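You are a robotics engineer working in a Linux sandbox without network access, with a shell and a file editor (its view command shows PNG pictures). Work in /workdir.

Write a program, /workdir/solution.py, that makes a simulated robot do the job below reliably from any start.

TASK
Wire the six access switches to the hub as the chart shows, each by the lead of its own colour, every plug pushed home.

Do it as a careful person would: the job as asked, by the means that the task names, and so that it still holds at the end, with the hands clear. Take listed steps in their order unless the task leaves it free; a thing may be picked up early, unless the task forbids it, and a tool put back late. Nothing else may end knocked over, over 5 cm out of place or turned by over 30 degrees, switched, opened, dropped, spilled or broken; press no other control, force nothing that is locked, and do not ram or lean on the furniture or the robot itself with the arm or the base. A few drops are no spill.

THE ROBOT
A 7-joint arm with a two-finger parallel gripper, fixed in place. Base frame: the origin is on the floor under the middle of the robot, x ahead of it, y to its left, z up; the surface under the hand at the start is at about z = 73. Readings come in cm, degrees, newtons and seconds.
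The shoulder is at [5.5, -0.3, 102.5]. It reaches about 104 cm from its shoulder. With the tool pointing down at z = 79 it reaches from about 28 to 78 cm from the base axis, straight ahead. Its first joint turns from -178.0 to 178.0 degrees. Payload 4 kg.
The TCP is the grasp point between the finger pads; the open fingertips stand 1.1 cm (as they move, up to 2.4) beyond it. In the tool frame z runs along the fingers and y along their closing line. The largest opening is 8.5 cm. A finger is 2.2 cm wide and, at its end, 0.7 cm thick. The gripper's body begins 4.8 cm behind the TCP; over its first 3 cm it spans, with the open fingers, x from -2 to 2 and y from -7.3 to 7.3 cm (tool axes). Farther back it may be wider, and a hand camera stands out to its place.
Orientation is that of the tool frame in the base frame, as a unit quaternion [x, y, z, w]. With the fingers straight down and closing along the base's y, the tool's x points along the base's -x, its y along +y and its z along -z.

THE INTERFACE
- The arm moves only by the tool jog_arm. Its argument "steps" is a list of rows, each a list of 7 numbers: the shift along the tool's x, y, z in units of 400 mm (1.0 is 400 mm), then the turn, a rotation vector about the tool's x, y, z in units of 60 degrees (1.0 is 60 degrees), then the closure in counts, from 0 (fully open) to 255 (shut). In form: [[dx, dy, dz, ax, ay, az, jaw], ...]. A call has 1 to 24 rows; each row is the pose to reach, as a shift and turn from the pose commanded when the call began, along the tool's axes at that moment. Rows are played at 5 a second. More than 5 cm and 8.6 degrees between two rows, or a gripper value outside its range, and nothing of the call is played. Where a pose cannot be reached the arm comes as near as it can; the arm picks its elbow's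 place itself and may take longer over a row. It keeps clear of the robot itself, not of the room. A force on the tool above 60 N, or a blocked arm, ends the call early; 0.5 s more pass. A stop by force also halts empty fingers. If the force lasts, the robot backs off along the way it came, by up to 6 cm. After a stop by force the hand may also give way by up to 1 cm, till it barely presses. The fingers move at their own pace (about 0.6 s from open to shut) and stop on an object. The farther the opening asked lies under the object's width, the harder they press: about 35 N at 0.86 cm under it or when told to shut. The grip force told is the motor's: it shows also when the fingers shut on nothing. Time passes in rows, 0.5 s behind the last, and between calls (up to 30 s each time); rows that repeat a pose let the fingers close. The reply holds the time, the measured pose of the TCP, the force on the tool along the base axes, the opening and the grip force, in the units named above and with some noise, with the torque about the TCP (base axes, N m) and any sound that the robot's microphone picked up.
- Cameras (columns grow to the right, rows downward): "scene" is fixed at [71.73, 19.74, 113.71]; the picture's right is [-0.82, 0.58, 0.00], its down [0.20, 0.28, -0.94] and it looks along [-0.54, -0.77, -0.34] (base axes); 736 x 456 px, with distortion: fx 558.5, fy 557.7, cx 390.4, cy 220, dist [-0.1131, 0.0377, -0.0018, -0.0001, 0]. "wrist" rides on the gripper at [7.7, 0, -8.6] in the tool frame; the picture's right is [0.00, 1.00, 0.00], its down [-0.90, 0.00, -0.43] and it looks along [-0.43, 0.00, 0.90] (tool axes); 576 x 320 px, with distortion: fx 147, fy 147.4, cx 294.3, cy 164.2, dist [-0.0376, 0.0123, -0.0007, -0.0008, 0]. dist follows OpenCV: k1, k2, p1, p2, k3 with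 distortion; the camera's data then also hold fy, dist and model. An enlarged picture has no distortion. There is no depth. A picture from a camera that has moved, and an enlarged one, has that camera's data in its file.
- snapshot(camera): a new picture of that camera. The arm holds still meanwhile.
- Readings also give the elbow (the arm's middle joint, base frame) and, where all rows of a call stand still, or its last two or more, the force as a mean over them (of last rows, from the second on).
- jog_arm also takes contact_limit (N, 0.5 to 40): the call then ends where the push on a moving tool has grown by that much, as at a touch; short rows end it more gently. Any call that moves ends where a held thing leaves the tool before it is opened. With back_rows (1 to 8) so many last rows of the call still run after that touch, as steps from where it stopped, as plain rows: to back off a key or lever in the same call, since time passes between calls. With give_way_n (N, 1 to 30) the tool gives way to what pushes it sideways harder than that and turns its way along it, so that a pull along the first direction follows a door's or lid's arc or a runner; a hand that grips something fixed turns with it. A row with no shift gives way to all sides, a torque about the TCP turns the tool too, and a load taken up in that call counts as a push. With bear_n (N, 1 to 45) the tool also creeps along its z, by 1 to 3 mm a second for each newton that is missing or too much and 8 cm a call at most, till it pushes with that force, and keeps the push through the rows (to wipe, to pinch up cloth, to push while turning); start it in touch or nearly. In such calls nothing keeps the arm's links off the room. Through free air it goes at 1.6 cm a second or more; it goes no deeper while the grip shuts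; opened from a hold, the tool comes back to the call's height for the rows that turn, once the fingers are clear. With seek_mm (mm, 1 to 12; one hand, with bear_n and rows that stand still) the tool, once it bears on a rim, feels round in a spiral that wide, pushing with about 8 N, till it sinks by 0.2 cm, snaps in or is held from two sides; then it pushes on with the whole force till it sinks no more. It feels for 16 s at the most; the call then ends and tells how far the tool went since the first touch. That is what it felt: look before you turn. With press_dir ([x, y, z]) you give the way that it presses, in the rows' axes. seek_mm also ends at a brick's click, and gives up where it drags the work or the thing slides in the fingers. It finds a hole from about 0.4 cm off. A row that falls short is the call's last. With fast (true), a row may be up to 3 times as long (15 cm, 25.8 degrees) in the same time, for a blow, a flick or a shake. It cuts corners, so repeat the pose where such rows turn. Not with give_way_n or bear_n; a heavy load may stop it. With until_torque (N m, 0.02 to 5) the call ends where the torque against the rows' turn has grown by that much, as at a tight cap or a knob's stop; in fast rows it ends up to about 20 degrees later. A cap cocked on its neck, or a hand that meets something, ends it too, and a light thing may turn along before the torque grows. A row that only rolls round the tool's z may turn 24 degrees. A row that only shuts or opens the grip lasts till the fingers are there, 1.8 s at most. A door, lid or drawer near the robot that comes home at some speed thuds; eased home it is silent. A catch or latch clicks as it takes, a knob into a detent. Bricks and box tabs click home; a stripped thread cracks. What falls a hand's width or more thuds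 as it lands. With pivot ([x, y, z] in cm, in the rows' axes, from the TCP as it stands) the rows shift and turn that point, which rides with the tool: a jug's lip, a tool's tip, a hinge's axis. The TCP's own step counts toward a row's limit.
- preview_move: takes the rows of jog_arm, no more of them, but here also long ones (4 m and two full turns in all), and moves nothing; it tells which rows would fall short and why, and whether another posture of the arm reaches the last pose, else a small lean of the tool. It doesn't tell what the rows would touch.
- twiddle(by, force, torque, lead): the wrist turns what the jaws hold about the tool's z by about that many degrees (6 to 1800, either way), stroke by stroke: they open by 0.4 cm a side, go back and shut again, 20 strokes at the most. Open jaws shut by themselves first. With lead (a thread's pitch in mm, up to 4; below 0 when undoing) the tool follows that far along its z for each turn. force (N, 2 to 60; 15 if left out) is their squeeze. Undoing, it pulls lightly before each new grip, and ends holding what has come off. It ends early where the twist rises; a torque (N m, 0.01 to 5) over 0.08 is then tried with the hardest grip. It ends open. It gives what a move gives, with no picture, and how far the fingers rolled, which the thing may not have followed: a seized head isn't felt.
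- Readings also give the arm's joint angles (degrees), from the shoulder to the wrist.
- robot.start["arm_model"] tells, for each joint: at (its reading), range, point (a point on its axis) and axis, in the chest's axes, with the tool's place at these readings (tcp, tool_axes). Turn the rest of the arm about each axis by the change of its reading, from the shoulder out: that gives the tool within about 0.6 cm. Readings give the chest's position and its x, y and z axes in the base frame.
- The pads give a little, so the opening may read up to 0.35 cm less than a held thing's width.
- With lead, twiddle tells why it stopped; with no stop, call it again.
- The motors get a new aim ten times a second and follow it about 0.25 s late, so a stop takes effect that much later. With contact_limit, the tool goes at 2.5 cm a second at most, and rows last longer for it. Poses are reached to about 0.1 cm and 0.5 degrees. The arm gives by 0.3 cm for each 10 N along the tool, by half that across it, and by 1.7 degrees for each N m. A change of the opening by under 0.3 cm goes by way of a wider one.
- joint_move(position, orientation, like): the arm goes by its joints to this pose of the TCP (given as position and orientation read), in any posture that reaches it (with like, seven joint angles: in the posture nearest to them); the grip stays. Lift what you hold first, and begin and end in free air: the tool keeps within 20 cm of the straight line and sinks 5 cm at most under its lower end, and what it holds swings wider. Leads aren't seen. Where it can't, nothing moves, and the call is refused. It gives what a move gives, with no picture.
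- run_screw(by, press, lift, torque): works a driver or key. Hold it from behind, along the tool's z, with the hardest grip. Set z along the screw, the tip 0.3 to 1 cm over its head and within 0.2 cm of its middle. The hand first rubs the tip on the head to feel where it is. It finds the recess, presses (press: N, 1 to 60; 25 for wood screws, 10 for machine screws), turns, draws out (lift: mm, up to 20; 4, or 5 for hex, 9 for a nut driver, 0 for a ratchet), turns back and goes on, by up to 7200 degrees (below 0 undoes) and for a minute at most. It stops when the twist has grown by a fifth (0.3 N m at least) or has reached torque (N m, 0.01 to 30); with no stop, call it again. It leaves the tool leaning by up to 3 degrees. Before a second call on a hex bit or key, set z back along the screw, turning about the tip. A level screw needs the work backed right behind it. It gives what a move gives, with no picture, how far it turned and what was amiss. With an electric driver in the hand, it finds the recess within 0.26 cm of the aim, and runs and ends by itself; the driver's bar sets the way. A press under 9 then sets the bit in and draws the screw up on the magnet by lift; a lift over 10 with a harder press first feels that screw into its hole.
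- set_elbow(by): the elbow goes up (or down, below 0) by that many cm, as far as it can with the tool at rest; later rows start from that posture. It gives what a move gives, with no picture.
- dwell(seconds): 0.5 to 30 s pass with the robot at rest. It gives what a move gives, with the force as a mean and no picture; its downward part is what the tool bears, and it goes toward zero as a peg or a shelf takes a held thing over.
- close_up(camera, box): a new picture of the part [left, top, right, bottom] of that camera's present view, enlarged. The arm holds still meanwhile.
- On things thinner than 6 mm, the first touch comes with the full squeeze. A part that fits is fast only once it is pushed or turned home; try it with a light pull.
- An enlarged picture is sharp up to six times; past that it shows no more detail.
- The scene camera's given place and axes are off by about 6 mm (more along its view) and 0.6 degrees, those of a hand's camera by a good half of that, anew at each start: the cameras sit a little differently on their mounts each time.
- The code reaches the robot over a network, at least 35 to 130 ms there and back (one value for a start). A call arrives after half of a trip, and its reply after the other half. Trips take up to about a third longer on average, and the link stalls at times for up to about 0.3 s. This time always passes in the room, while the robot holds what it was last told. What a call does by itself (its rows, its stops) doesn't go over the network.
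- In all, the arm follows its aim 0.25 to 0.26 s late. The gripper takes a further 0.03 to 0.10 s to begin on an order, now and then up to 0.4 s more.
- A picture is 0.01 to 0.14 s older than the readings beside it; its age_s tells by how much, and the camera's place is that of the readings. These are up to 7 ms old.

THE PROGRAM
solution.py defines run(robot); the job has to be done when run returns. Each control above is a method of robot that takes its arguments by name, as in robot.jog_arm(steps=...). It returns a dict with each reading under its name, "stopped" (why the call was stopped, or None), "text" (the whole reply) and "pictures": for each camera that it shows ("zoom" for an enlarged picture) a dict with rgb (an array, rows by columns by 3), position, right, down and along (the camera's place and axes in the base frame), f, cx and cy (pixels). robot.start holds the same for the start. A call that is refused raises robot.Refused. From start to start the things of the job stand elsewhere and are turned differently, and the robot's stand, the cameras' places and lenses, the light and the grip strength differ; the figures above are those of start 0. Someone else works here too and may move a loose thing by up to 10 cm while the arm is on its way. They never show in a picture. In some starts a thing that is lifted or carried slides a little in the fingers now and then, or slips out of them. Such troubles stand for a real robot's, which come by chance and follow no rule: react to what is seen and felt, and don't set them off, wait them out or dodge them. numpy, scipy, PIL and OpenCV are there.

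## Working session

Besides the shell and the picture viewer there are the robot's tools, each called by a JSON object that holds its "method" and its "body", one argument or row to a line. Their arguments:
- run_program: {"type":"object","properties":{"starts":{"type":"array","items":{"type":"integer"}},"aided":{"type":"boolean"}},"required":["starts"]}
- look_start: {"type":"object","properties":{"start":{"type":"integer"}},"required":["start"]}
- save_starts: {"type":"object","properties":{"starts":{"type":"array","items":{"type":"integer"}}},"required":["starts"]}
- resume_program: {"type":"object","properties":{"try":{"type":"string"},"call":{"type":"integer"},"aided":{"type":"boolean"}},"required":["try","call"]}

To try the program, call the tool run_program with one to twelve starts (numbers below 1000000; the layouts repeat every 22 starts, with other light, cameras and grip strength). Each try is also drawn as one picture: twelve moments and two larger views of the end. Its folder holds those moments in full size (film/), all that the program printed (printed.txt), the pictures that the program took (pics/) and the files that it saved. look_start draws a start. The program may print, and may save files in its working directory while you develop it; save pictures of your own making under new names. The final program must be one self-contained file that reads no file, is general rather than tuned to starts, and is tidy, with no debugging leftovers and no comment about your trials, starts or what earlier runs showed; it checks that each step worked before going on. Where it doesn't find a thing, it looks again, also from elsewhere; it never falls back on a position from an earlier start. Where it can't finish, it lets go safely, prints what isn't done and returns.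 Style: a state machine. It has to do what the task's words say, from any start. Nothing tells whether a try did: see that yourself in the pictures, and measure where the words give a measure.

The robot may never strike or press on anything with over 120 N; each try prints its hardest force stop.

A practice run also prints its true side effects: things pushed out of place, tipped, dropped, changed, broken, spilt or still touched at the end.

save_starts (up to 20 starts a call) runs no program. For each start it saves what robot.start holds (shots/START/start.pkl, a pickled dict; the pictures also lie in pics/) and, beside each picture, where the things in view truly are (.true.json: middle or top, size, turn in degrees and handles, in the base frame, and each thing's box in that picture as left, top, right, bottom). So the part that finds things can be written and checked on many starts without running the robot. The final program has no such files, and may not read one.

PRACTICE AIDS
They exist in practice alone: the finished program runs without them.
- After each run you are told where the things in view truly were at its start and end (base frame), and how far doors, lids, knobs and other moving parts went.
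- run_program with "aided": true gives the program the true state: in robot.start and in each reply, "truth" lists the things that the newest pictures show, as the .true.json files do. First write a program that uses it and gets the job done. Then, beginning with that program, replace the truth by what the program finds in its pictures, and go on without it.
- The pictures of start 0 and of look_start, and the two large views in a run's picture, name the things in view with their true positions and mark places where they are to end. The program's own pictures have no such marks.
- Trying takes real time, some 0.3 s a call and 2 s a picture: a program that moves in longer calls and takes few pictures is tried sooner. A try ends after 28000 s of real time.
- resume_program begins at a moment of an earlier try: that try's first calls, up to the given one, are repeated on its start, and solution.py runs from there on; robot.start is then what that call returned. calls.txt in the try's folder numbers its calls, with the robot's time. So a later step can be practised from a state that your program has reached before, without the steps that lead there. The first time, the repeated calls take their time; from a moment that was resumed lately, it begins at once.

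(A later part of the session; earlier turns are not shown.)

```bash
cd /workdir && cat src/e_leads.py; cat src/x_dev.py; cat lg.sh
```

```text
# ---------------------------------------------------------------- the leads

def outline_table(sides, ends):
    """Outline points as columns: place along the plug, radius, angle round it, and the end (1, -1) they mark."""
    rows = [(ahead, radius, 90, 0) for places, radius in sides for ahead in places]
    rows += [(ahead, radius, arc, np.sign(ahead + 1)) for ahead, radius, arcs in ends for arc in arcs]
    return np.array([(a, r, sign * np.radians(arc), end) for a, r, arc, end in rows for sign in (-1, 1)]).T


LOOSE_OUTLINE = outline_table([(np.linspace(-0.25, -2.55, 7), 0.543)],
                              [(0.0, 0.5, (26, 38, 50)), (-BARREL_LENGTH, 0.5, (60, 66))])
HELD_OUTLINE = outline_table([((-0.12, -0.19, -0.26), 0.543), ((0.3, 0.55, 0.8, 1.05), 0.175), ((1.28,), 0.137),
                              ((-3.0,), 0.371), ((-3.25,), 0.335), ((-3.5,), 0.299)],
                             [(PIN_LENGTH, 0.04, (90,)), (0.0, 0.5, (5, 15, 26, 36, 46, 56)),
                              (-BARREL_LENGTH, 0.5, (60, 66)), (-BARREL_LENGTH - RELIEF_LENGTH, 0.265, (55, 65))])


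@dataclass
class Plug:
    """`face` is the middle of the barrel's front face; `way` points along the pin."""
    colour: int
    face: np.ndarray
    way: np.ndarray
    score: float = 0.0

    def at(self, ahead):
        return self.face + np.multiply.outer(ahead, self.way)

    @property
    def middle(self):
        return self.at(-BARREL_LENGTH / 2)

    @property
    def tail(self):
        return self.at(-BARREL_LENGTH - RELIEF_LENGTH)

    @property
    def pitch(self):
        return float(np.degrees(np.arcsin(np.clip(self.way[2], -1, 1))))

    def seen_from(self, pose):
        """This plug in the tool frame of a pose."""
        return Plug(self.colour, pose.to_tool(self.face), self.way @ pose.axes)

    def carried_to(self, pose):
        """This plug, given in the tool frame, with the hand at a pose."""
        return Plug(self.colour, pose.to_base(self.face), pose.axes @ self.way)


def chroma(rgb):
    """Pixels as complex numbers: the angle is the hue, the size the saturation."""
    return rgb @ np.exp(2j * np.pi * np.arange(3) / 3) / (rgb.max(-1) + 15.0)


def colourfulness(rgb, view, colour):
    """How strongly each pixel has the hue that this colour has in a view, whatever its brightness."""
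    turned = chroma(rgb) * np.exp(-1j * np.angle(chroma(view.rgb[view.labels == colour]).sum()))
    return np.maximum(turned.real - 1.5 * np.abs(turned.imag), 0)


def plug_likeness(views, colour, faces, ways):
    """For many guesses at once: how much of a plug's shape has the colour, less how much around it has."""
    inside = [(s, r) for s in (-0.2, -0.8, -1.35, -1.9, -2.5) for r in (-0.36, 0, 0.36)] + [(-3.1, 0), (-3.5, 0)] * 3
    outside = [(s, r) for s in (-0.3, -1.35, -2.4, -3.3) for r in (-0.78, 0.78)] + [(0.6, 0), (1.0, 0)] * 3
    ahead, aside = np.array(inside + outside).T
    weight = np.r_[np.full(len(inside), 1 / len(inside)), np.full(len(outside), -1 / len(outside))]
    total = 0
    for view in views:
        sides = unit(np.cross(ways, faces - view.place))
        points = faces[:, None] + ahead[:, None] * ways[:, None] + aside[:, None] * sides[:, None]
        total = total + (view.lookup(view.labels, points, -1) == colour) @ weight
    return total / len(views)


def plug_outline(plug, eye, held):
    """Points on a plug's outline as seen from `eye`, and the directions that lead out of it there."""
    ahead, radius, arc, end = HELD_OUTLINE if held else LOOSE_OUTLINE
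    side = unit(np.cross(plug.way, plug.face - eye))
    near = np.cross(plug.way, side)
    centres = plug.at(ahead)
    hidden = np.where(end * ((eye - centres) @ plug.way) > 0, -1, 1)
    points = centres + radius[:, None] * (np.outer(hidden * np.cos(arc), near) + np.outer(np.sin(arc), side))
    return points, np.outer(end, plug.way) + np.outer(np.sign(arc) * (end == 0), side)


def outline_edges(view, plug, search, held):
    """The edge near each outline point: pixels, their normals, and which were found."""
    points, normals = plug_outline(plug, view.place, held)
    pixels = view.project(points)
    across = unit(view.project(points + 0.05 * normals) - pixels)
    scale = view.scale(plug.face)
    steps = np.arange(-search * scale - 1, search * scale + 1.01, 0.5)
    places = (pixels[:, None] + steps[:, None] * across[:, None]).astype(np.float32)
    profile = cv2.remap(view.rgb, places[..., 0], places[..., 1], cv2.INTER_LINEAR).astype(np.float32)
    if held:
        drop = np.linalg.norm(np.diff(cv2.GaussianBlur(np.sqrt(profile + 4), (7, 1), 1.2), axis=1), axis=2) / 5
    else:
        drop = -np.diff(cv2.GaussianBlur(colourfulness(profile, view, plug.colour), (7, 1), 1.2), axis=1).clip(max=0)
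    peak = drop.argmax(1)
    weight = drop ** 2 * (np.abs(np.arange(drop.shape[1]) - peak[:, None]) <= 3)
    offset = weight @ (steps[1:] - 0.25) / (weight.sum(1) + 1e-12)
    found = (drop.max(1) > 0.02) & (peak > 0) & (peak < drop.shape[1] - 1) & view.sees(points, 3)
    return pixels + offset[:, None] * across, across, found


def fit_plug(views, plug, side, spread, searches, held=False):
    """Moves a plug till its outline lies on the edges in the views; its score is the share of the outline that fits.

    `spread` gives the likely errors: along the plug, across it and along `side`, then the tilts to those two.
    """
    axes = np.array([plug.way, np.cross(side, plug.way), side])

    def moved(x):
        way = unit(plug.way + x[3:] @ axes[1:])
        return Plug(plug.colour, plug.middle + x[:3] @ axes + way * BARREL_LENGTH / 2, way)

    def misses(x):
        now = moved(x)
        return np.array([((view.project(plug_outline(now, view.place, held)[0]) - pixels) * across).sum(1) * found
                         for view, (pixels, across, found) in zip(views, edges)])

    x = np.zeros(5)
    for search in searches:
        edges = [outline_edges(view, moved(x), search, held) for view in views]
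        x = least_squares(lambda x: np.r_[misses(x).ravel(), x / spread], x, loss="cauchy", f_scale=0.8,
                          x_scale=spread, ftol=1e-3).x
    allowed = max(1.2, (0.02 if held else 0.04) * max(view.scale(plug.face) for view in views))
    fits = (np.abs(misses(x)) < allowed) & np.array([found for _, _, found in edges])
    ends = (HELD_OUTLINE if held else LOOSE_OUTLINE)[3] != 0
    result = moved(x)
    result.score = min(fits[:, ends].mean(), fits[:, ~ends].mean()) if held else fits.mean()
    return result


def fit_loose_plug(views, plug):
    side = unit(np.cross(plug.way, UP + 0.01))
    return fit_plug(views, plug, side, np.array([1.0, 1.0, 1.0, 0.5, 0.5]), (0.35, 0.2, 0.15))


def fit_held_plug(view, plug, side):
    """The plug between the fingers, which close along `side`.  It may have slid or turned since it was last seen."""
    def fit(guess):
        return fit_plug([view], guess, side, np.array([0.5, 0.4, 0.2, 0.2, 0.08]), (0.2, 0.1, 0.06, 0.05), held=True)

    best = fit(plug)
    changes = product((0, 0.3, -0.3, 0.6, -0.6, 0.9, -0.9, 1.2, -1.2), (0, 18, -18), (0, 0.2, -0.2))
    for slide, swing, skew in sorted(changes, key=lambda change: np.abs(change) @ [1, 0.04, 2]):
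        if best.score > 0.72:
            break
        way = unit(turn(side, swing) @ plug.way + skew * side)
        other = fit(Plug(plug.colour, plug.at(-2.2) + (2.2 + slide) * way, way))
        if other.score > best.score + 0.08:
            best = other
    return best


def socket_is_bare(views, socket):
    """Whether one of these views shows nothing coloured where a plug would stand in this socket."""
    spine = box_around(socket + np.outer(np.arange(1.2, 3.3, 0.2), UP), 0.25).reshape(8, -1, 3)
    return any(np.mean((view.lookup(view.labels, spine, 0) < 0).all(0)) > 0.6 for view in views)


def standing_gap(view, socket, colour):
    """How far a plug stands out of its socket, by the rims of its barrel; None if the view doesn't show them."""
    gaps = np.arange(-0.14, PIN_LENGTH, 0.02)
    toward = heading(view.place - socket)
    rims = socket + np.array([0.54 * level(toward + arc) for arc in range(-50, 51, 10)]) + gaps[:, None, None] * UP
    shades = cv2.GaussianBlur(np.sqrt(view.rgb.astype(np.float32) + 4), (0, 0), 0.8)

    def edge(height):
        step = view.sample(rims + (height + 0.05) * UP, shades) - view.sample(rims + (height - 0.05) * UP, shades)
        return np.median(np.linalg.norm(step, axis=2), axis=1)

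    foot, shoulder = edge(0), np.max([edge(BARREL_LENGTH + play) for play in (-0.1, -0.05, 0)], 0)
    match = np.sqrt(foot) * np.minimum(shoulder, 0.5)
    best = match.argmax()
    labels = view.lookup(view.labels, rims[best] + np.array([-0.2, 0.4, 1.5, 2.5, 3.0])[:, None, None] * UP, -1)
    shown = np.r_[np.isin(labels[0], (-1, colour)).mean(), (labels[1:] == colour).mean(1)]
    return gaps[best] if match[best] > 0.12 and shown.min() > 0.7 else None


def settled(plug, table_z, doubt):
    """The plug flat on the table if it is within `doubt` of that, else no steeper than its height allows."""
    rise = plug.middle[2] - table_z - BARREL_RADIUS
    rise *= rise > doubt
    slope = np.clip(plug.way[2], *np.array([-2, 2]) * rise / BARREL_LENGTH)
    way = np.sqrt(1 - slope ** 2) * level(heading(plug.way)) + slope * UP
    return Plug(plug.colour, np.r_[plug.middle[:2], table_z + BARREL_RADIUS + rise] + way * BARREL_LENGTH / 2, way)


class Leads:
    """The leads in three views from above: points of each cable, and the plugs."""

    def __init__(self, views, bench, chart):
        self.views, self.bench = views, bench
        for view in views:
            self.blank_fixed_colours(view, bench, chart)
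        self.points, self.plugs = [], []
        for colour in range(len(COLOURS)):
            points, girth = self.carve(colour)
            keep = (chart.clearance(points) > 0.7) | (points[:, 2] < bench.table_z + 1.3)
            self.points.append(thinned(points[keep], 0.25))
            self.plugs.append(self.find_plugs(colour, points[keep], girth[keep]))
        hidden = [hidden_stretches(points) for points in self.points]
        self.covered_by = [{other for other, points in enumerate(self.points) if other != colour and len(stretch)
                            and cKDTree(points).query(stretch)[0].min() < 0.45} for colour, stretch in enumerate(hidden)]
        self.points = [np.vstack(both) for both in zip(self.points, hidden)]

    @staticmethod
    def blank_fixed_colours(view, bench, chart):
        """Takes the caps, their socket rings and the chart's discs out of a view's colour labels."""
        circle = np.array([level(yaw) for yaw in range(0, 360, 20)])
        for colour in range(len(COLOURS)):
            cap = bench.caps[colour] + (CAP_RADIUS + 0.15) * circle
            shapes = [np.vstack([cap, cap - 1.1 * UP]), bench.sockets[6 + colour] + (RING_OUTER + 0.15) * circle]
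            shapes += [middle + 2.1 * circle[:, :2] @ [chart.across, chart.upward] for middle, _ in chart.marks()]
            blank = np.zeros(view.labels.shape, np.uint8)
            for shape in shapes:
                if view.sees(shape).any():
                    cv2.fillConvexPoly(blank, cv2.convexHull(np.rint(view.project(shape)).astype(np.int32)), 1)
            view.labels[(blank > 0) & (view.labels == colour)] = -1

    def carve(self, colour):
        """Points that have the colour in all views, and the least half-width in cm that it has there."""
        masks = [(view.labels == colour).astype(np.uint8) for view in self.views]
        first = self.views[0]
        rays = first.rays(np.argwhere(masks[0])[:, ::-1])
        rays = rays[rays[:, 2] < -0.3]
        ground = self.bench.local(first.place + rays * (self.bench.table_z - first.place[2]) / rays[:, 2:])
        rays = rays[(np.abs(ground[:, 0]) < 75) & (ground[:, 1] > -25) & (ground[:, 1] < 50)]
        heights = self.bench.table_z + np.r_[np.arange(0.1, 4, 0.15), np.arange(4, 20, 0.25)]
        points = (first.place + rays[:, None] * ((heights - first.place[2]) / rays[:, 2:])[..., None]).reshape(-1, 3)
        for view, mask in zip(self.views[1:], masks[1:]):
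            points = points[view.lookup(mask, points, 0) > 0]
        girth = np.full(len(points), np.inf)
        for view, mask in zip(self.views, masks):
            depth = cv2.distanceTransform(cv2.morphologyEx(mask, cv2.MORPH_CLOSE, disc(2)), cv2.DIST_L2, 5) - 0.5
            girth = np.minimum(girth, view.lookup(depth, points, 0) / view.scale(points))
        return points, girth

    def find_plugs(self, colour, points, girth):
        ways = np.array([np.cos(pitch) * level(yaw) + np.sin(pitch) * UP for yaw in range(0, 360, 10)
                         for pitch in np.radians([-85, -60, -40, -20, 0, 20, 40])])
        ahead = BARREL_LENGTH / 2 + np.arange(-1.0, 1.01, 0.25)
        plugs = []
        for _ in range(5):
            if not len(points) or girth.max() < 0.27:
                break
            near = np.linalg.norm(points - points[girth.argmax()], axis=1)
            core = (near < 1.5) & (girth > 0.75 * girth.max())
            middle = points[core].mean(0)
            faces = (middle + ahead[:, None, None] * ways).reshape(-1, 3)
            guesses = np.tile(ways, (len(ahead), 1))
            likeness = plug_likeness(self.views, colour, faces, guesses)
            best = likeness.argmax()
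            used = near < 1.5
            if likeness[best] > 0.45:
                plug = fit_loose_plug(self.views, Plug(colour, faces[best], guesses[best]))
                likeness = plug_likeness(self.views, colour, plug.face[None], plug.way[None])[0]
                plug.score = min(likeness, plug.score + 0.15)
                if plug.score > 0.55 and all(np.linalg.norm(plug.middle - p.middle) > 1.0 for p in plugs):
                    plugs.append(plug)
                    used |= distance_to_segment(points, plug.face, plug.tail) < 1.1
            points, girth = points[~used], girth[~used]
        return sorted(plugs, key=lambda plug: -plug.score)[:2]


def trace_cable(points, start):
    """The middle line of a cable's points, in steps of about 1 cm, from `start` to the far end."""
    nodes = thinned(points, 0.6)
    if len(nodes) < 5:
        return np.empty((0, 3))
    gaps = np.linalg.norm(nodes[:, None] - nodes, axis=2)
    lengths, before = dijkstra(np.where(gaps < 5, gaps + 2 * np.maximum(gaps - 1.2, 0), 0), return_predecessors=True,
                               indices=np.linalg.norm(nodes - start, axis=1).argmin())
    node, path = np.where(np.isfinite(lengths), lengths, -1).argmax(), []
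    while node >= 0:
        middle = points[np.linalg.norm((points - nodes[node]) * [1, 1, 0.6], axis=1) < 0.8].mean(0)
        if not path or np.linalg.norm(middle - path[-1]) > 0.8:
            path.append(middle)
        node = before[node]
    return np.array(path[::-1])


def hidden_stretches(points):
    """Points that join a cable's points where something hides it."""
    line = trace_cable(points, points[0]) if len(points) else points
    line = trace_cable(points, line[-1]) if len(line) else line
    if len(line) < 2:
        return np.empty((0, 3))
    line = np.vstack([np.linspace(a, b, int(np.linalg.norm(b - a) / 0.15) + 2) for a, b in zip(line, line[1:])])
    return line[cKDTree(points).query(line)[0] > 0.3]


def cables_near(views, place, table_z):
    """For each colour the points round a place that have it in all these views."""
    span = np.arange(-4.5, 4.5, 0.15)
    grid = np.stack(np.meshgrid(place[0] + span, place[1] + span, np.arange(table_z + 0.1, place[2] + 1.2, 0.15)), -1)
    labels = np.array([view.lookup(view.labels, grid, -1) for view in views])
    return [grid[(labels == colour).all(0)] for colour in range(len(COLOURS))]


def thinned(points, cell):
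    """One point, the mean, for each cube of that size."""
    if not len(points):
        return points
    _, group, counts = np.unique(np.floor(points / cell), axis=0, return_inverse=True, return_counts=True)
    return np.stack([np.bincount(group.ravel(), points[:, k]) for k in range(3)], 1) / counts[:, None]


def distance_to_segment(points, a, b):
    share = np.clip((points - a) @ (b - a) / ((b - a) @ (b - a)), 0, 1)
    return np.linalg.norm(points - a - np.multiply.outer(share, b - a), axis=-1)
import pickle, time
np.set_printoptions(precision=3, suppress=True, linewidth=250)
_LOG = []
_N = [0]
_T0 = time.time()
def log(*a):
    _LOG.append(" ".join(str(x) for x in a))
    with open("log.txt", "a") as f: f.write(_LOG[-1] + "\n")
_print = print
def print(*a):
    log("PRINT", *a); _print(*a)
def clock(arm): return f"t={arm.reply.get('clock')} real={time.time()-_T0:.0f}"
def keep_survey(job, views):
    _N[0] += 1
    log("survey", _N[0])
    pickle.dump(dict(home=dict(job.plugged), views=[dict(jpg=cv2.imencode('.png', v.rgb[:, :, ::-1])[1], position=v.told_place, right=v.told_axes[0], down=v.told_axes[1], along=v.told_axes[2], f=v.focal[0], cx=v.centre[0], cy=v.centre[1]) for v in views]), open(f"survey{_N[0]:02d}.pkl", "wb"))
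def film(job, tag):
    b = job.bench
    z = zoom_on(job.robot, "scene", job.scene, [b.point(x, y, z) for x in (-36, 36) for y in (-8, 22) for z in (0, 16)])
    cv2.imwrite(f"f{_N[0]:02d}_{tag}.png", z["rgb"][:, :, ::-1])
#!/bin/bash
# lg.sh RUN [regex to keep]
for d in /workdir/runs/$1*; do echo "== $(basename $d)"; grep -E "${2:-.}" $d/log.txt | grep -v "^STATE\|^sockets\|^mount\|^wiring" | cut -c1-${3:-200}; done
```

```bash
cd /workdir && ./lg.sh 016_start15 "survey|chosen|PRINT|TRAVEL|lay|berth|push|pinched|shallow|released|inspect|seat|home" 170 | head -220
```

```text
== 016_start15
survey 1
chosen PICK purple [19.1 16.   2.4] to 11 cost 0.37 tilt 50
berth lean 40 tilt 39 cost 0.4 [-76.  65.  -0.  52.  37.  80.  58.]
push -0.07 [-0.03 -0.04] [0.33 3.   9.51] heard: snap
released [1.3 0.9 0. ] None gap 0.0
survey 2
chosen PICK purple [-5.2 10.5  2.8] to None cost 0.0 tilt 0
shallow 1.06
lay (array([ 0. , 14. ,  2.8]), 160)
survey 3
chosen PICK purple [ 1.3 13.6  2.4] to 4 cost 0.07 tilt 50
berth lean 20 tilt 47 cost 0.45 [-53.  63.  11.  63.  15.  94.  32.]
push 0.67 [ 0.45 -0.04] [ 1.93  1.28 11.49] 
push 0.61 [ 0.43 -0.09] [ 2.23  1.76 21.03] 
berth lean 20 tilt 50 cost 0.42 [-52.  64.  12.  60.  16.  98.  32.]
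push 0.02 [-0.   -0.03] [-0.67  0.68  9.3 ] heard: snap
released [ 0.   0.3 -0.1] None gap -0.08
survey 4
chosen PICK blue [29.6 18.5  2.4] to 10 cost 0.07 tilt 50
berth lean 20 tilt 39 cost 0.13 [-67.  64.   1.  53.  25.  93.  37.]
push 0.01 [-0.01 -0.06] [0.24 1.75 9.53] heard: snap
released [-0.4 -0.9  0.4] None gap 0.0
survey 5
chosen PICK blue [-13.1  15.1   2.4] to 2 cost 0.07 tilt 50
berth lean 0 tilt 40 cost 0.11 [-59.  59.   0.  65.   8.  95.  12.]
push 0.41 [0.08 0.02] [ 0.93 -0.69 10.13] 
push 0.28 [ 0.05 -0.03] [-0.01  0.53 20.09] 
berth lean 10 tilt 43 cost 0.14 [-55.  59.   0.  66.  13.  96.  17.]
push 0.43 [ 0.02 -0.06] [-1.63  0.44 10.54] 
push 0.37 [ 0.01 -0.06] [-2.31  1.77 20.66] 
berth lean 0 tilt 42 cost 0.18 [-58.  59.   2.  63.   8.  99.  12.]
push 0.45 [ 0.16 -0.  ] [ 1.05 -0.83 10.98] 
push 0.33 [0.12 0.  ] [ 0.31  0.58 20.76] 
PRINT blue lead: the plug did not go in
lay (array([-13.5,  13.4,   2.6]), 160)
survey 6
chosen PICK blue [-14.   13.5   2.4] to 2 cost 0.07 tilt 50
berth lean 0 tilt 40 cost 0.0 [-59.  58.  -1.  67.   9.  94.  11.]
push 0.39 [0. 0.] [-0.35  0.38 10.96] 
push 0.25 [ 0.02 -0.09] [-0.95  1.21 20.48] 
berth lean 0 tilt 40 cost 0.0 [-58.  58.   1.  66.   8.  95.  12.]
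push 0.53 [0.23 0.02] [ 0.55 -1.13 10.86] 
push 0.26 [ 0.11 -0.02] [-0.44  0.15 19.64] 
berth lean 10 tilt 45 cost 0.22 [-49.  60.  12.  64.   7.  99.  22.]
push 0.37 [-0.02 -0.03] [-0.39  1.52 11.43] 
push 0.33 [-0.01 -0.05] [-0.76  2.05 21.05] 
PRINT blue lead: the plug did not go in
lay (array([-13.4,  13.3,   2.5]), 160)
survey 7
chosen PICK blue [-13.9  13.5   2.4] to 2 cost 0.07 tilt 50
berth lean 0 tilt 39 cost 0.0 [-59.  58.  -0.  66.   9.  94.  11.]
push 0.46 [ 0.11 -0.02] [ 0.34 -1.3  11.09] 
push 0.4 [0.08 0.01] [-0.24  0.01 20.66] 
berth lean 10 tilt 44 cost 0.05 [-54.  60.   0.  65.  14.  98.  16.]
push 0.37 [-0.01  0.  ] [ 0.06  1.11 10.95] 
push 0.2 [-0.02 -0.05] [-0.52  2.   20.42] 
berth lean 10 tilt 42 cost 0.04 [-55.  57.  -0.  67.  14.  96.  16.]
push 0.42 [ 0.09 -0.02] [ 1.95 -0.57 10.5 ] 
push 0.26 [-0.02 -0.02] [ 0.37  1.35 20.54] 
PRINT blue lead: the plug did not go in
lay (array([-13.4,  13.3,   2.5]), 160)
survey 8
chosen PICK blue [-13.6  13.3   2.4] to 2 cost 0.07 tilt 50
berth lean 0 tilt 39 cost 0.07 [-59.  58.   0.  67.   8.  93.  12.]
push 0.35 [ 0.04 -0.06] [ 1.36 -0.39 10.76] 
push 0.34 [ 0.04 -0.07] [ 0.26  0.33 20.84] 
berth lean 10 tilt 43 cost 0.04 [-55.  59.   0.  66.  13.  96.  17.]
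push 0.41 [ 0.01 -0.01] [-0.75  1.79 10.84] 
push 0.28 [ 0.01 -0.08] [-1.36  2.47 20.39] 
berth lean 0 tilt 41 cost 0.01 [-58.  58.   1.  65.   8.  97.  12.]
push 0.41 [-0.01 -0.02] [-0.38  0.8  11.21] 
push 0.25 [-0.   -0.08] [-1.05  1.89 20.5 ] 
PRINT blue lead: the plug did not go in
lay (array([-13.3,  13.3,   2.4]), 160)
survey 9
chosen PINCH blue [-12.   12.3   2.6] to None cost 0.59 tilt 25
pinched 0.26
lay (array([-10. ,  12.2,   2.8]), 160)
survey 10
chosen PICK blue [-12.1  13.2   2.4] to 2 cost 0.07 tilt 50
berth lean 0 tilt 39 cost 0.0 [-58.  58.   1.  67.   9.  94.  11.]
push 0.41 [ 0.1 -0. ] [ 2.02 -0.86 10.61] 
push 0.26 [-0.01 -0.04] [-0.29  1.29 20.39] 
berth lean 10 tilt 45 cost 0.07 [-55.  60.  -1.  64.  15.  98.  15.]
push 0.29 [-0.01 -0.03] [-0.49  1.45 10.53] 
push 0.3 [-0.   -0.04] [-0.69  2.77 21.17] 
berth lean 10 tilt 43 cost 0.04 [-54.  58.   0.  66.  14.  97.  16.]
push 0.61 [0.26 0.01] [ 1.74 -0.59 11.13] 
push 0.44 [0.26 0.01] [ 1.39  0.69 20.23] 
PRINT blue lead: the plug did not go in
lay (array([-13.6,  13.4,   2.7]), 160)
survey 11
chosen PINCH blue [-10.3  11.3   2.6] to None cost 0.23 tilt 25
pinched 0.25
lay (array([-11.7,  12.8,   2.8]), 160)
survey 12
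chosen PICK blue [-15.3  14.    2.4] to 2 cost 0.07 tilt 50
berth lean 0 tilt 39 cost 0.05 [-58.  58.   1.  67.   8.  93.  12.]
push 0.43 [0.08 0.01] [ 0.01 -0.36 10.95] 
push 0.29 [ 0.04 -0.03] [-0.75  1.65 20.58] 
berth lean 10 tilt 44 cost 0.09 [-55.  60.  -1.  65.  14.  98.  16.]
push 0.33 [-0.02 -0.06] [-1.09  1.21 10.16] 
push 0.31 [ 0.02 -0.08] [-2.06  2.18 20.83] 
berth lean 10 tilt 43 cost 0.12 [-54.  58.   0.  66.  14.  96.  16.]
push 0.51 [0.26 0.01] [ 0.82  1.12 10.91] 
push 0.36 [ 0.26 -0.03] [ 0.84  2.15 20.12] 
PRINT blue lead: the plug did not go in
lay (array([-13.5,  13.3,   2.7]), 160)
survey 13
chosen PINCH blue [-7.8  7.   3.1] to None cost 1.39 tilt 25
pinched 0.27
lay (array([-7.2, 13.2,  2.8]), 160)
survey 14
chosen PICK blue [-14.6  17.8   2.4] to 2 cost 0.07 tilt 50
berth lean 0 tilt 39 cost 0.0 [-59.  58.   0.  67.   8.  94.  12.]
push 0.36 [ 0.08 -0.04] [ 0.19 -0.33 10.6 ] 
push 0.35 [ 0.08 -0.05] [-0.14  0.67 20.77] 
berth lean 10 tilt 43 cost 0.04 [-55.  59.  -1.  66.  14.  97.  16.]
push 0.26 [-0.04 -0.05] [-0.61  0.4  10.36] 
push 0.25 [-0.03 -0.09] [-0.62  1.27 21.03] 
berth lean 10 tilt 42 cost 0.04 [-55.  57.   0.  66.  13.  96.  16.]
push 0.34 [-0.04 -0.04] [ 0.16  0.24 10.89] 
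push 0.23 [-0.09 -0.11] [-1.28 -0.04 20.59] 
PRINT blue lead: the plug did not go in
lay (array([-13.1,  13.2,   2.5]), 160)
survey 15
chosen PICK red [-23.5  17.7   2.4] to 6 cost 0.48 tilt 50
berth lean 0 tilt 36 cost 0.11 [-26.  59.  11.  64. -15.  94.  -6.]
push -0.02 [-0.03 -0.02] [-1.46  0.39  9.35] heard: snap
released [-0.1  0.6  0.2] None gap 0.0
survey 16
chosen PICK yellow [-9.2 25.2  2.4] to 8 cost 0.29 tilt 50
berth lean -10 tilt 40 cost 0.02 [-42.  60.   1.  64.  -9.  95. -10.]
push -0.01 [ 0.02 -0.02] [-0.96  0.79  9.03] heard: snap
released [-0.7  0.3  0.2] None gap -0.12000000000000001
survey 17
chosen PICK yellow [ 9.  16.1  2.4] to 3 cost 0.07 tilt 50
berth lean 0 tilt 40 cost 0.09 [-56.  60.  12.  64.   3.  94.  19.]
push 0.13 [ 0.06 -0.03] [-0.26  0.79  9.62] heard: snap
released [ 0.  -0.6  0.3] None gap 0.14
survey 18
chosen PICK blue [-13.8  13.1   2.4] to 2 cost 0.07 tilt 50
berth lean 0 tilt 40 cost 0.0 [-59.  58.  -0.  67.   9.  94.  11.]
push 0.41 [0.03 0.01] [-0.03  0.82 10.88] 
push 0.24 [0.01 0.  ] [-0.4   1.02 20.43] 
berth lean 0 tilt 40 cost 0.0 [-58.  57.   1.  66.   9.  95.  11.]
push 0.33 [-0.01  0.02] [-0.1   0.72 10.7 ] 
push 0.33 [0.01 0.03] [-0.54  2.45 21.07] 
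berth lean 0 tilt 40 cost 0.0 [-58.  56.   0.  66.   9.  96.  11.]
push 0.42 [ 0.01 -0.  ] [ 1.01  1.09 10.72] 
push 0.29 [ 0.04 -0.  ] [ 0.9   1.52 20.26] 
PRINT blue lead: the plug did not go in
lay (array([-13.3,  13.3,   2.4]), 160)
survey 19
chosen PICK orange [16.  11.9  2.8] to None cost 0.0 tilt 0
shallow 1.09
lay (array([12. , 14. ,  2.8]), 0)
survey 20
chosen PICK orange [10.2 14.   2.4] to 7 cost 0.07 tilt 50
berth lean 30 tilt 39 cost 0.38 [-71.  65.   1.  52.  30.  87.  48.]
push -0.06 [-0.02 -0.03] [0.3  0.81 9.38] heard: snap
released [0.2 0.4 0.5] None gap -0.14
survey 21
chosen PICK orange [-12.6   7.6   2.4] to 5 cost 0.59 tilt 50
berth lean 0 tilt 40 cost 0.13 [-64.  64.  10.  55.   7.  99.  25.]
push 0.53 [ 0.17 -0.02] [ 1.96 -0.25 11.13] 
push 0.04 [ 0.11 -0.01] [ 1.07  1.06 19.21] heard: snap
released [-0.2 -0.8  0.4] None gap -0.06
survey 22
chosen PICK blue [-14.8  11.7   2.4] to 2 cost 0.87 tilt 50
berth lean 0 tilt 38 cost 0.11 [-58.  57.   0.  69.  10.  91.  10.]
push 0.41 [0.06 0.02] [ 0.16 -0.72 10.67] 
push 0.31 [0.03 0.03] [ 0.08 -0.11 20.72] 
berth lean 0 tilt 40 cost 0.0 [-58.  57.   1.  67.   9.  94.  11.]
push 0.36 [ 0.03 -0.  ] [-0.23  1.39 10.83] 
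push 0.24 [ 0.05 -0.03] [-0.5   1.92 20.75] 
berth lean 0 tilt 39 cost 0.0 [-58.  56.   1.  67.   9.  95.  11.]
push 0.38 [ 0.   -0.01] [-0.01  0.36 10.92] 
push 0.34 [ 0.   -0.02] [-0.28  1.82 21.14] 
PRINT blue lead: the plug did not go in
lay (array([-13.3,  13.3,   2.4]), 160)
survey 23
chosen PICK blue [-7.8  9.4  3.2] to 2 cost 0.0 tilt 34
berth lean 0 tilt 40 cost 0.1 [-58.  58.   1.  66.   8.  94.  12.]
push 0.35 [0.08 0.02] [ 1.8  -0.23 10.94] 
push 0.35 [0.08 0.01] [ 1.42  0.65 21.12] 
berth lean 10 tilt 42 cost 0.16 [-56.  58.  -1.  67.  14.  95.  16.]
push 0.38 [-0.01 -0.01] [-0.61  1.64 11.34] 
push 0.18 [ 0.05 -0.06] [-0.93  1.82 19.9 ] 
berth lean 0 tilt 41 cost 0.12 [-59.  58.   0.  64.   8.  98.  12.]
push 0.53 [ 0.25 -0.03] [ 0.36 -1.34 11.3 ] 
push 0.3 [ 0.19 -0.03] [-0.38  0.83 20.01] 
PRINT blue lead: the plug did not go in
lay (array([-13.7,  13.4,   2.5]), 160)
survey 24
chosen PICK blue [-8.5  8.5  3.2] to 2 cost 0.0 tilt 34
berth lean 0 tilt 38 cost 0.03 [-58.  57.   2.  68.   8.  92.  11.]
push 0.58 [0.26 0.03] [ 0.81  1.69 11.54] 
push 0.42 [ 0.23 -0.02] [ 0.88  2.59 20.31] 
berth lean 10 tilt 45 cost 0.11 [-55.  61.  -1.  64.  15.  99.  15.]
push 0.34 [0.06 0.01] [ 0.81 -0.86 10.42] 
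push 0.24 [-0.   -0.04] [-0.43  1.45 20.67] 
berth lean 10 tilt 45 cost 0.06 [-54.  59.   0.  65.  14.  99.  16.]
push 0.31 [-0.05 -0.01] [-0.49  0.85 10.48] 
push 0.31 [-0.04 -0.02] [-0.72  2.26 20.98] 
PRINT blue lead: the plug did not go in
lay (array([-13.3,  13.3,   2.5]), 160)
survey 25
chosen PICK green [-6.  -8.3  3.1] to 9 cost 1.93 tilt 46
berth lean 0 tilt 36 cost 0.0 [-46.  56.  -0.  69.   0.  90.   0.]
push 0.55 [ 0.18 -0.08] [-0.04 -1.01 11.15] 
push -0.01 [ 0.07 -0.08] [-0.79  0.17 18.17] heard: snap
released [-0.9  0.3 -0.7] None gap 0.0
survey 26
chosen PICK green [7.9 9.4 2.4] to 0 cost 0.07 tilt 50
berth lean 0 tilt 40 cost 0.07 [-53.  57.  -0.  70.   5.  92.   7.]
berth lean 40 tilt 56 cost 1.01 [-30.  63.  11.  71.  18.  96.  30.]
push 0.5 [ 0.24 -0.02] [ 0.16  0.65 11.44] 
push 0.31 [ 0.18 -0.07] [ 0.14  1.15 20.07] 
```

```bash
cd /workdir && ls runs/016_start15* | head -100; cat sv.py mont.py at.py
```

```text
calls.txt
f01_released.png
f02_laid.png
f03_failed1.png
f03_released.png
f04_released.png
f05_failed1.png
f05_failed2.png
f05_failed3.png
f05_laid.png
f06_failed1.png
f06_failed2.png
f06_failed3.png
f06_laid.png
f07_failed1.png
f07_failed2.png
f07_failed3.png
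f07_laid.png
f08_failed1.png
f08_failed2.png
f08_failed3.png
f08_laid.png
f09_laid.png
f10_failed1.png
f10_failed2.png
f10_failed3.png
f10_laid.png
f11_laid.png
f12_failed1.png
f12_failed2.png
f12_failed3.png
f12_laid.png
f13_laid.png
f14_failed1.png
f14_failed2.png
f14_failed3.png
f14_laid.png
f15_released.png
f16_released.png
f17_released.png
f18_failed1.png
f18_failed2.png
f18_failed3.png
f18_laid.png
f19_laid.png
f20_released.png
f21_released.png
f22_failed1.png
f22_failed2.png
f22_failed3.png
f22_laid.png
f23_failed1.png
f23_failed2.png
f23_failed3.png
f23_laid.png
f24_failed1.png
f24_failed2.png
f24_failed3.png
f24_laid.png
f25_released.png
f26_failed1.png
f26_failed2.png
f26_released.png
f30_laid.png
f31_released.png
film
film.png
log.txt
pics
printed.txt
solution.py
survey01.pkl
survey02.pkl
survey03.pkl
survey04.pkl
survey05.pkl
survey06.pkl
survey07.pkl
survey08.pkl
survey09.pkl
survey10.pkl
survey11.pkl
survey12.pkl
survey13.pkl
survey14.pkl
survey15.pkl
survey16.pkl
survey17.pkl
survey18.pkl
survey19.pkl
survey20.pkl
survey21.pkl
survey22.pkl
survey23.pkl
survey24.pkl
survey25.pkl
survey26.pkl
survey27.pkl
survey28.pkl
survey29.pkl
from dev import *
# sv.py run view n1 n2 ...  : flattened survey views
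run=sys.argv[1]; k=int(sys.argv[2]); ims=[]
for n in sys.argv[3:]:
    arm,b,ch,vs,home=state(run,int(n))
    sh=Sheet(b.point(0,0,0.5),b.across,-b.away,(-44,44),(-32,13),0.115)
    im=vs[k].sample(sh.grid()); cv2.putText(im,n,(4,16),0,.6,(255,255,0),2); ims.append(im)
if len(ims)%2: ims.append(ims[0]*0)
save(np.vstack([np.hstack(ims[i:i+2]) for i in range(0,len(ims),2)]))
import cv2,numpy as np,pickle,sys
d=sys.argv[1]+'/'; cols=int(sys.argv[2]); ims=[]
for n in sys.argv[3:]:
    if n.endswith('.png'): im=cv2.imread(d+n)
    else:
        P=pickle.load(open(d+n+'.pkl','rb'))['pictures']; im=list(P.values())[0]['rgb'][:,:,::-1]
    im=cv2.resize(im,(int(im.shape[1]*320/im.shape[0]),320),interpolation=cv2.INTER_AREA)[:,:576]; o=np.zeros((320,576,3),np.uint8); o[:,:im.shape[1]]=im
    cv2.putText(o,n,(4,14),0,.5,(0,255,255),1); ims.append(o)
while len(ims)%cols: ims.append(ims[0]*0)
cv2.imwrite('v/a.png',np.vstack([np.hstack(ims[i:i+cols]) for i in range(0,len(ims),cols)]))
import sys,glob,os
def timed(run):
    times=[float(l.split()[1]) for l in open(f'/workdir/runs/{run}/calls.txt') if l.split()[3] in('close_up','snapshot')]
    files=sorted(glob.glob(f'/workdir/runs/{run}/pics/*.png'),key=lambda f:int(os.path.basename(f).split('_')[0]))[2:]
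    return list(zip(times,files))
if __name__=='__main__':
    # at.py RUN cols t0-t1 [t0-t1 ...]: the program's pictures taken in these spans of robot time
    run=sys.argv[1]; cols=int(sys.argv[2]); names=[]
    for span in sys.argv[3:]:
        a,b=map(float,span.split('-'))
        names+=['pics/'+os.path.basename(f) for t,f in timed(run) if a<=t<=b]
    print(names); os.system(f'python3 mont.py runs/{run} {cols} '+' '.join(names))
```

```bash
cd /workdir && ./lg.sh 016_start15 "survey|chosen|PRINT|TRAVEL|lay|berth|push|pinched|shallow|released|inspect|seat|home" 170 | tail -n +221; d=$(ls -d runs/016_start15*); python3 mont.py $d 2 f04_released.png f05_failed1.png f15_released.png f26_failed1.png f26_released.png f31_released.png
```

```text
berth lean 10 tilt 45 cost 0.26 [-43.  59.  12.  66.   2.  99.  18.]
push 0.5 [0.18 0.01] [-0.27  0.27 11.64] 
push 0.05 [ 0.15 -0.01] [-0.75  1.56 19.12] heard: snap
released [-0.7 -0.6  0. ] None gap -0.1
survey 27
chosen PICK blue [-14.4   6.7   4.5] to 2 cost 0.0 tilt 5
PRINT blue lead: there is no room for the fingers
survey 28
chosen PICK blue [-14.3   6.6   4.6] to 2 cost 0.0 tilt 6
PRINT blue lead: there is no room for the fingers
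survey 29
chosen PICK blue [-14.3   6.7   4.6] to 2 cost 0.0 tilt 6
PRINT blue lead: there is no room for the fingers
survey 30
chosen PINCH blue [-13.3   1.1   7.7] to None cost 1.19 tilt 25
pinched 0.33
lay (array([-9.6, 12. ,  2.8]), -20)
TRAVEL FAILED 1 stopped in row 1: the force on the tool changed by as much as was asked; the commanded pose now lies on the row's line, as far along as the tool got [ 33.
survey 31
chosen PICK blue [-14.3   6.    4.6] to 2 cost 0.47 tilt 1
berth lean 0 tilt 40 cost 0.35 [-53.  59.  12.  67.   1.  93.  18.]
push 0.05 [0.08 0.  ] [ 1.68 -0.42  9.12] heard: snap
released [ 0.5 -0.2  0.1] None gap -0.08
survey 32
survey 33
survey 34
home [0, 2, 3, 4, 5, 6, 7, 8, 9, 10, 11]
PRINT Not done: no plug in hub socket 2.
```

View /workdir/v/a.png

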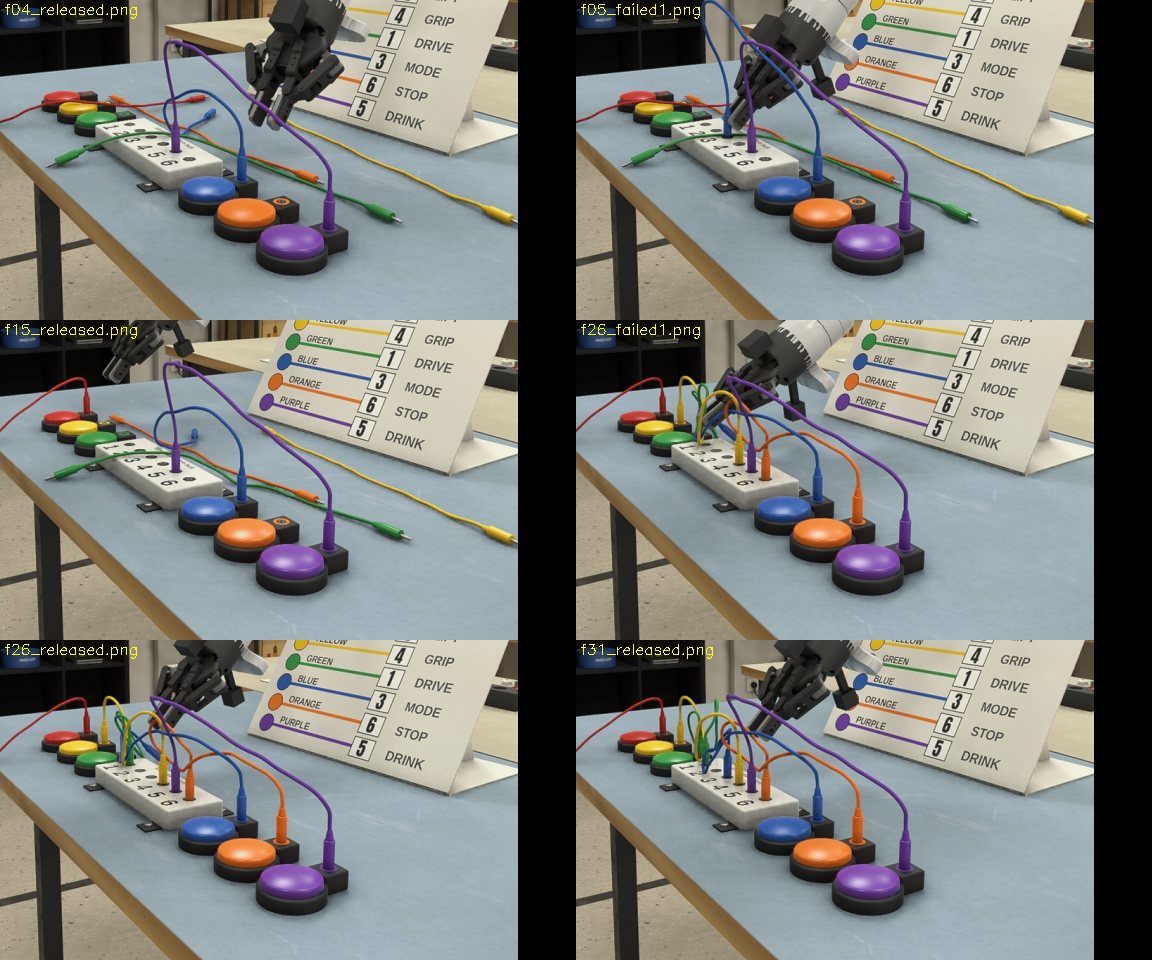

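```bash
cd /workdir && d=$(basename $(ls -d runs/016_start15*)); python3 sv.py $d 0 1 5 16 32; cat dev.py
```

```text
import json,glob,re,pickle,time,os,sys
for f in sorted(glob.glob('/workdir/src/[a-w]_*.py')): exec(compile(open(f).read(),f,'exec'))
def log(*a): print(*a)
np.set_printoptions(precision=3,suppress=True,linewidth=200)
def load(f,mount=None):
    d=json.load(open(f[:-4]+'.json')); d['rgb']=cv2.imread(f)[:,:,::-1].copy(); v=View(d,mount); v.name=os.path.basename(f); return v
def pics(run,mount=None): return [load(f,mount) for f in sorted(glob.glob(f'/workdir/runs/{run}/pics/*.png'),key=lambda f:int(os.path.basename(f).split('_')[0]))]
def printed(run,key):
    for l in open(f'/workdir/runs/{run}/log.txt'):
        if l.startswith(key+' '): return np.array(eval(l[len(key)+1:]))
def save(im,n='a'): cv2.imwrite(f'/workdir/v/{n}.png',np.ascontiguousarray(im[:,:,::-1]))
def state(run,n):
    mount=printed(run,'mount'); b=Bench(printed(run,'sockets')); c=printed(run,'chart'); ch=Chart(c[:3],c[3]); ch.wiring={0:1,2:3,3:0,4:2,1:5,5:4}
    d=pickle.load(open(f'/workdir/runs/{run}/survey{n:02d}.pkl','rb'))
    vs=[View({**p,'rgb':cv2.imdecode(p['jpg'],1)[:,:,::-1].copy()},mount) for p in d['views']]
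    s=int(run.split('start')[1]); st=pickle.load(open(f'/workdir/shots/{s%22}/start.pkl','rb'))
    class R: start=st
    return Arm(R),b,ch,vs,d['home']
```

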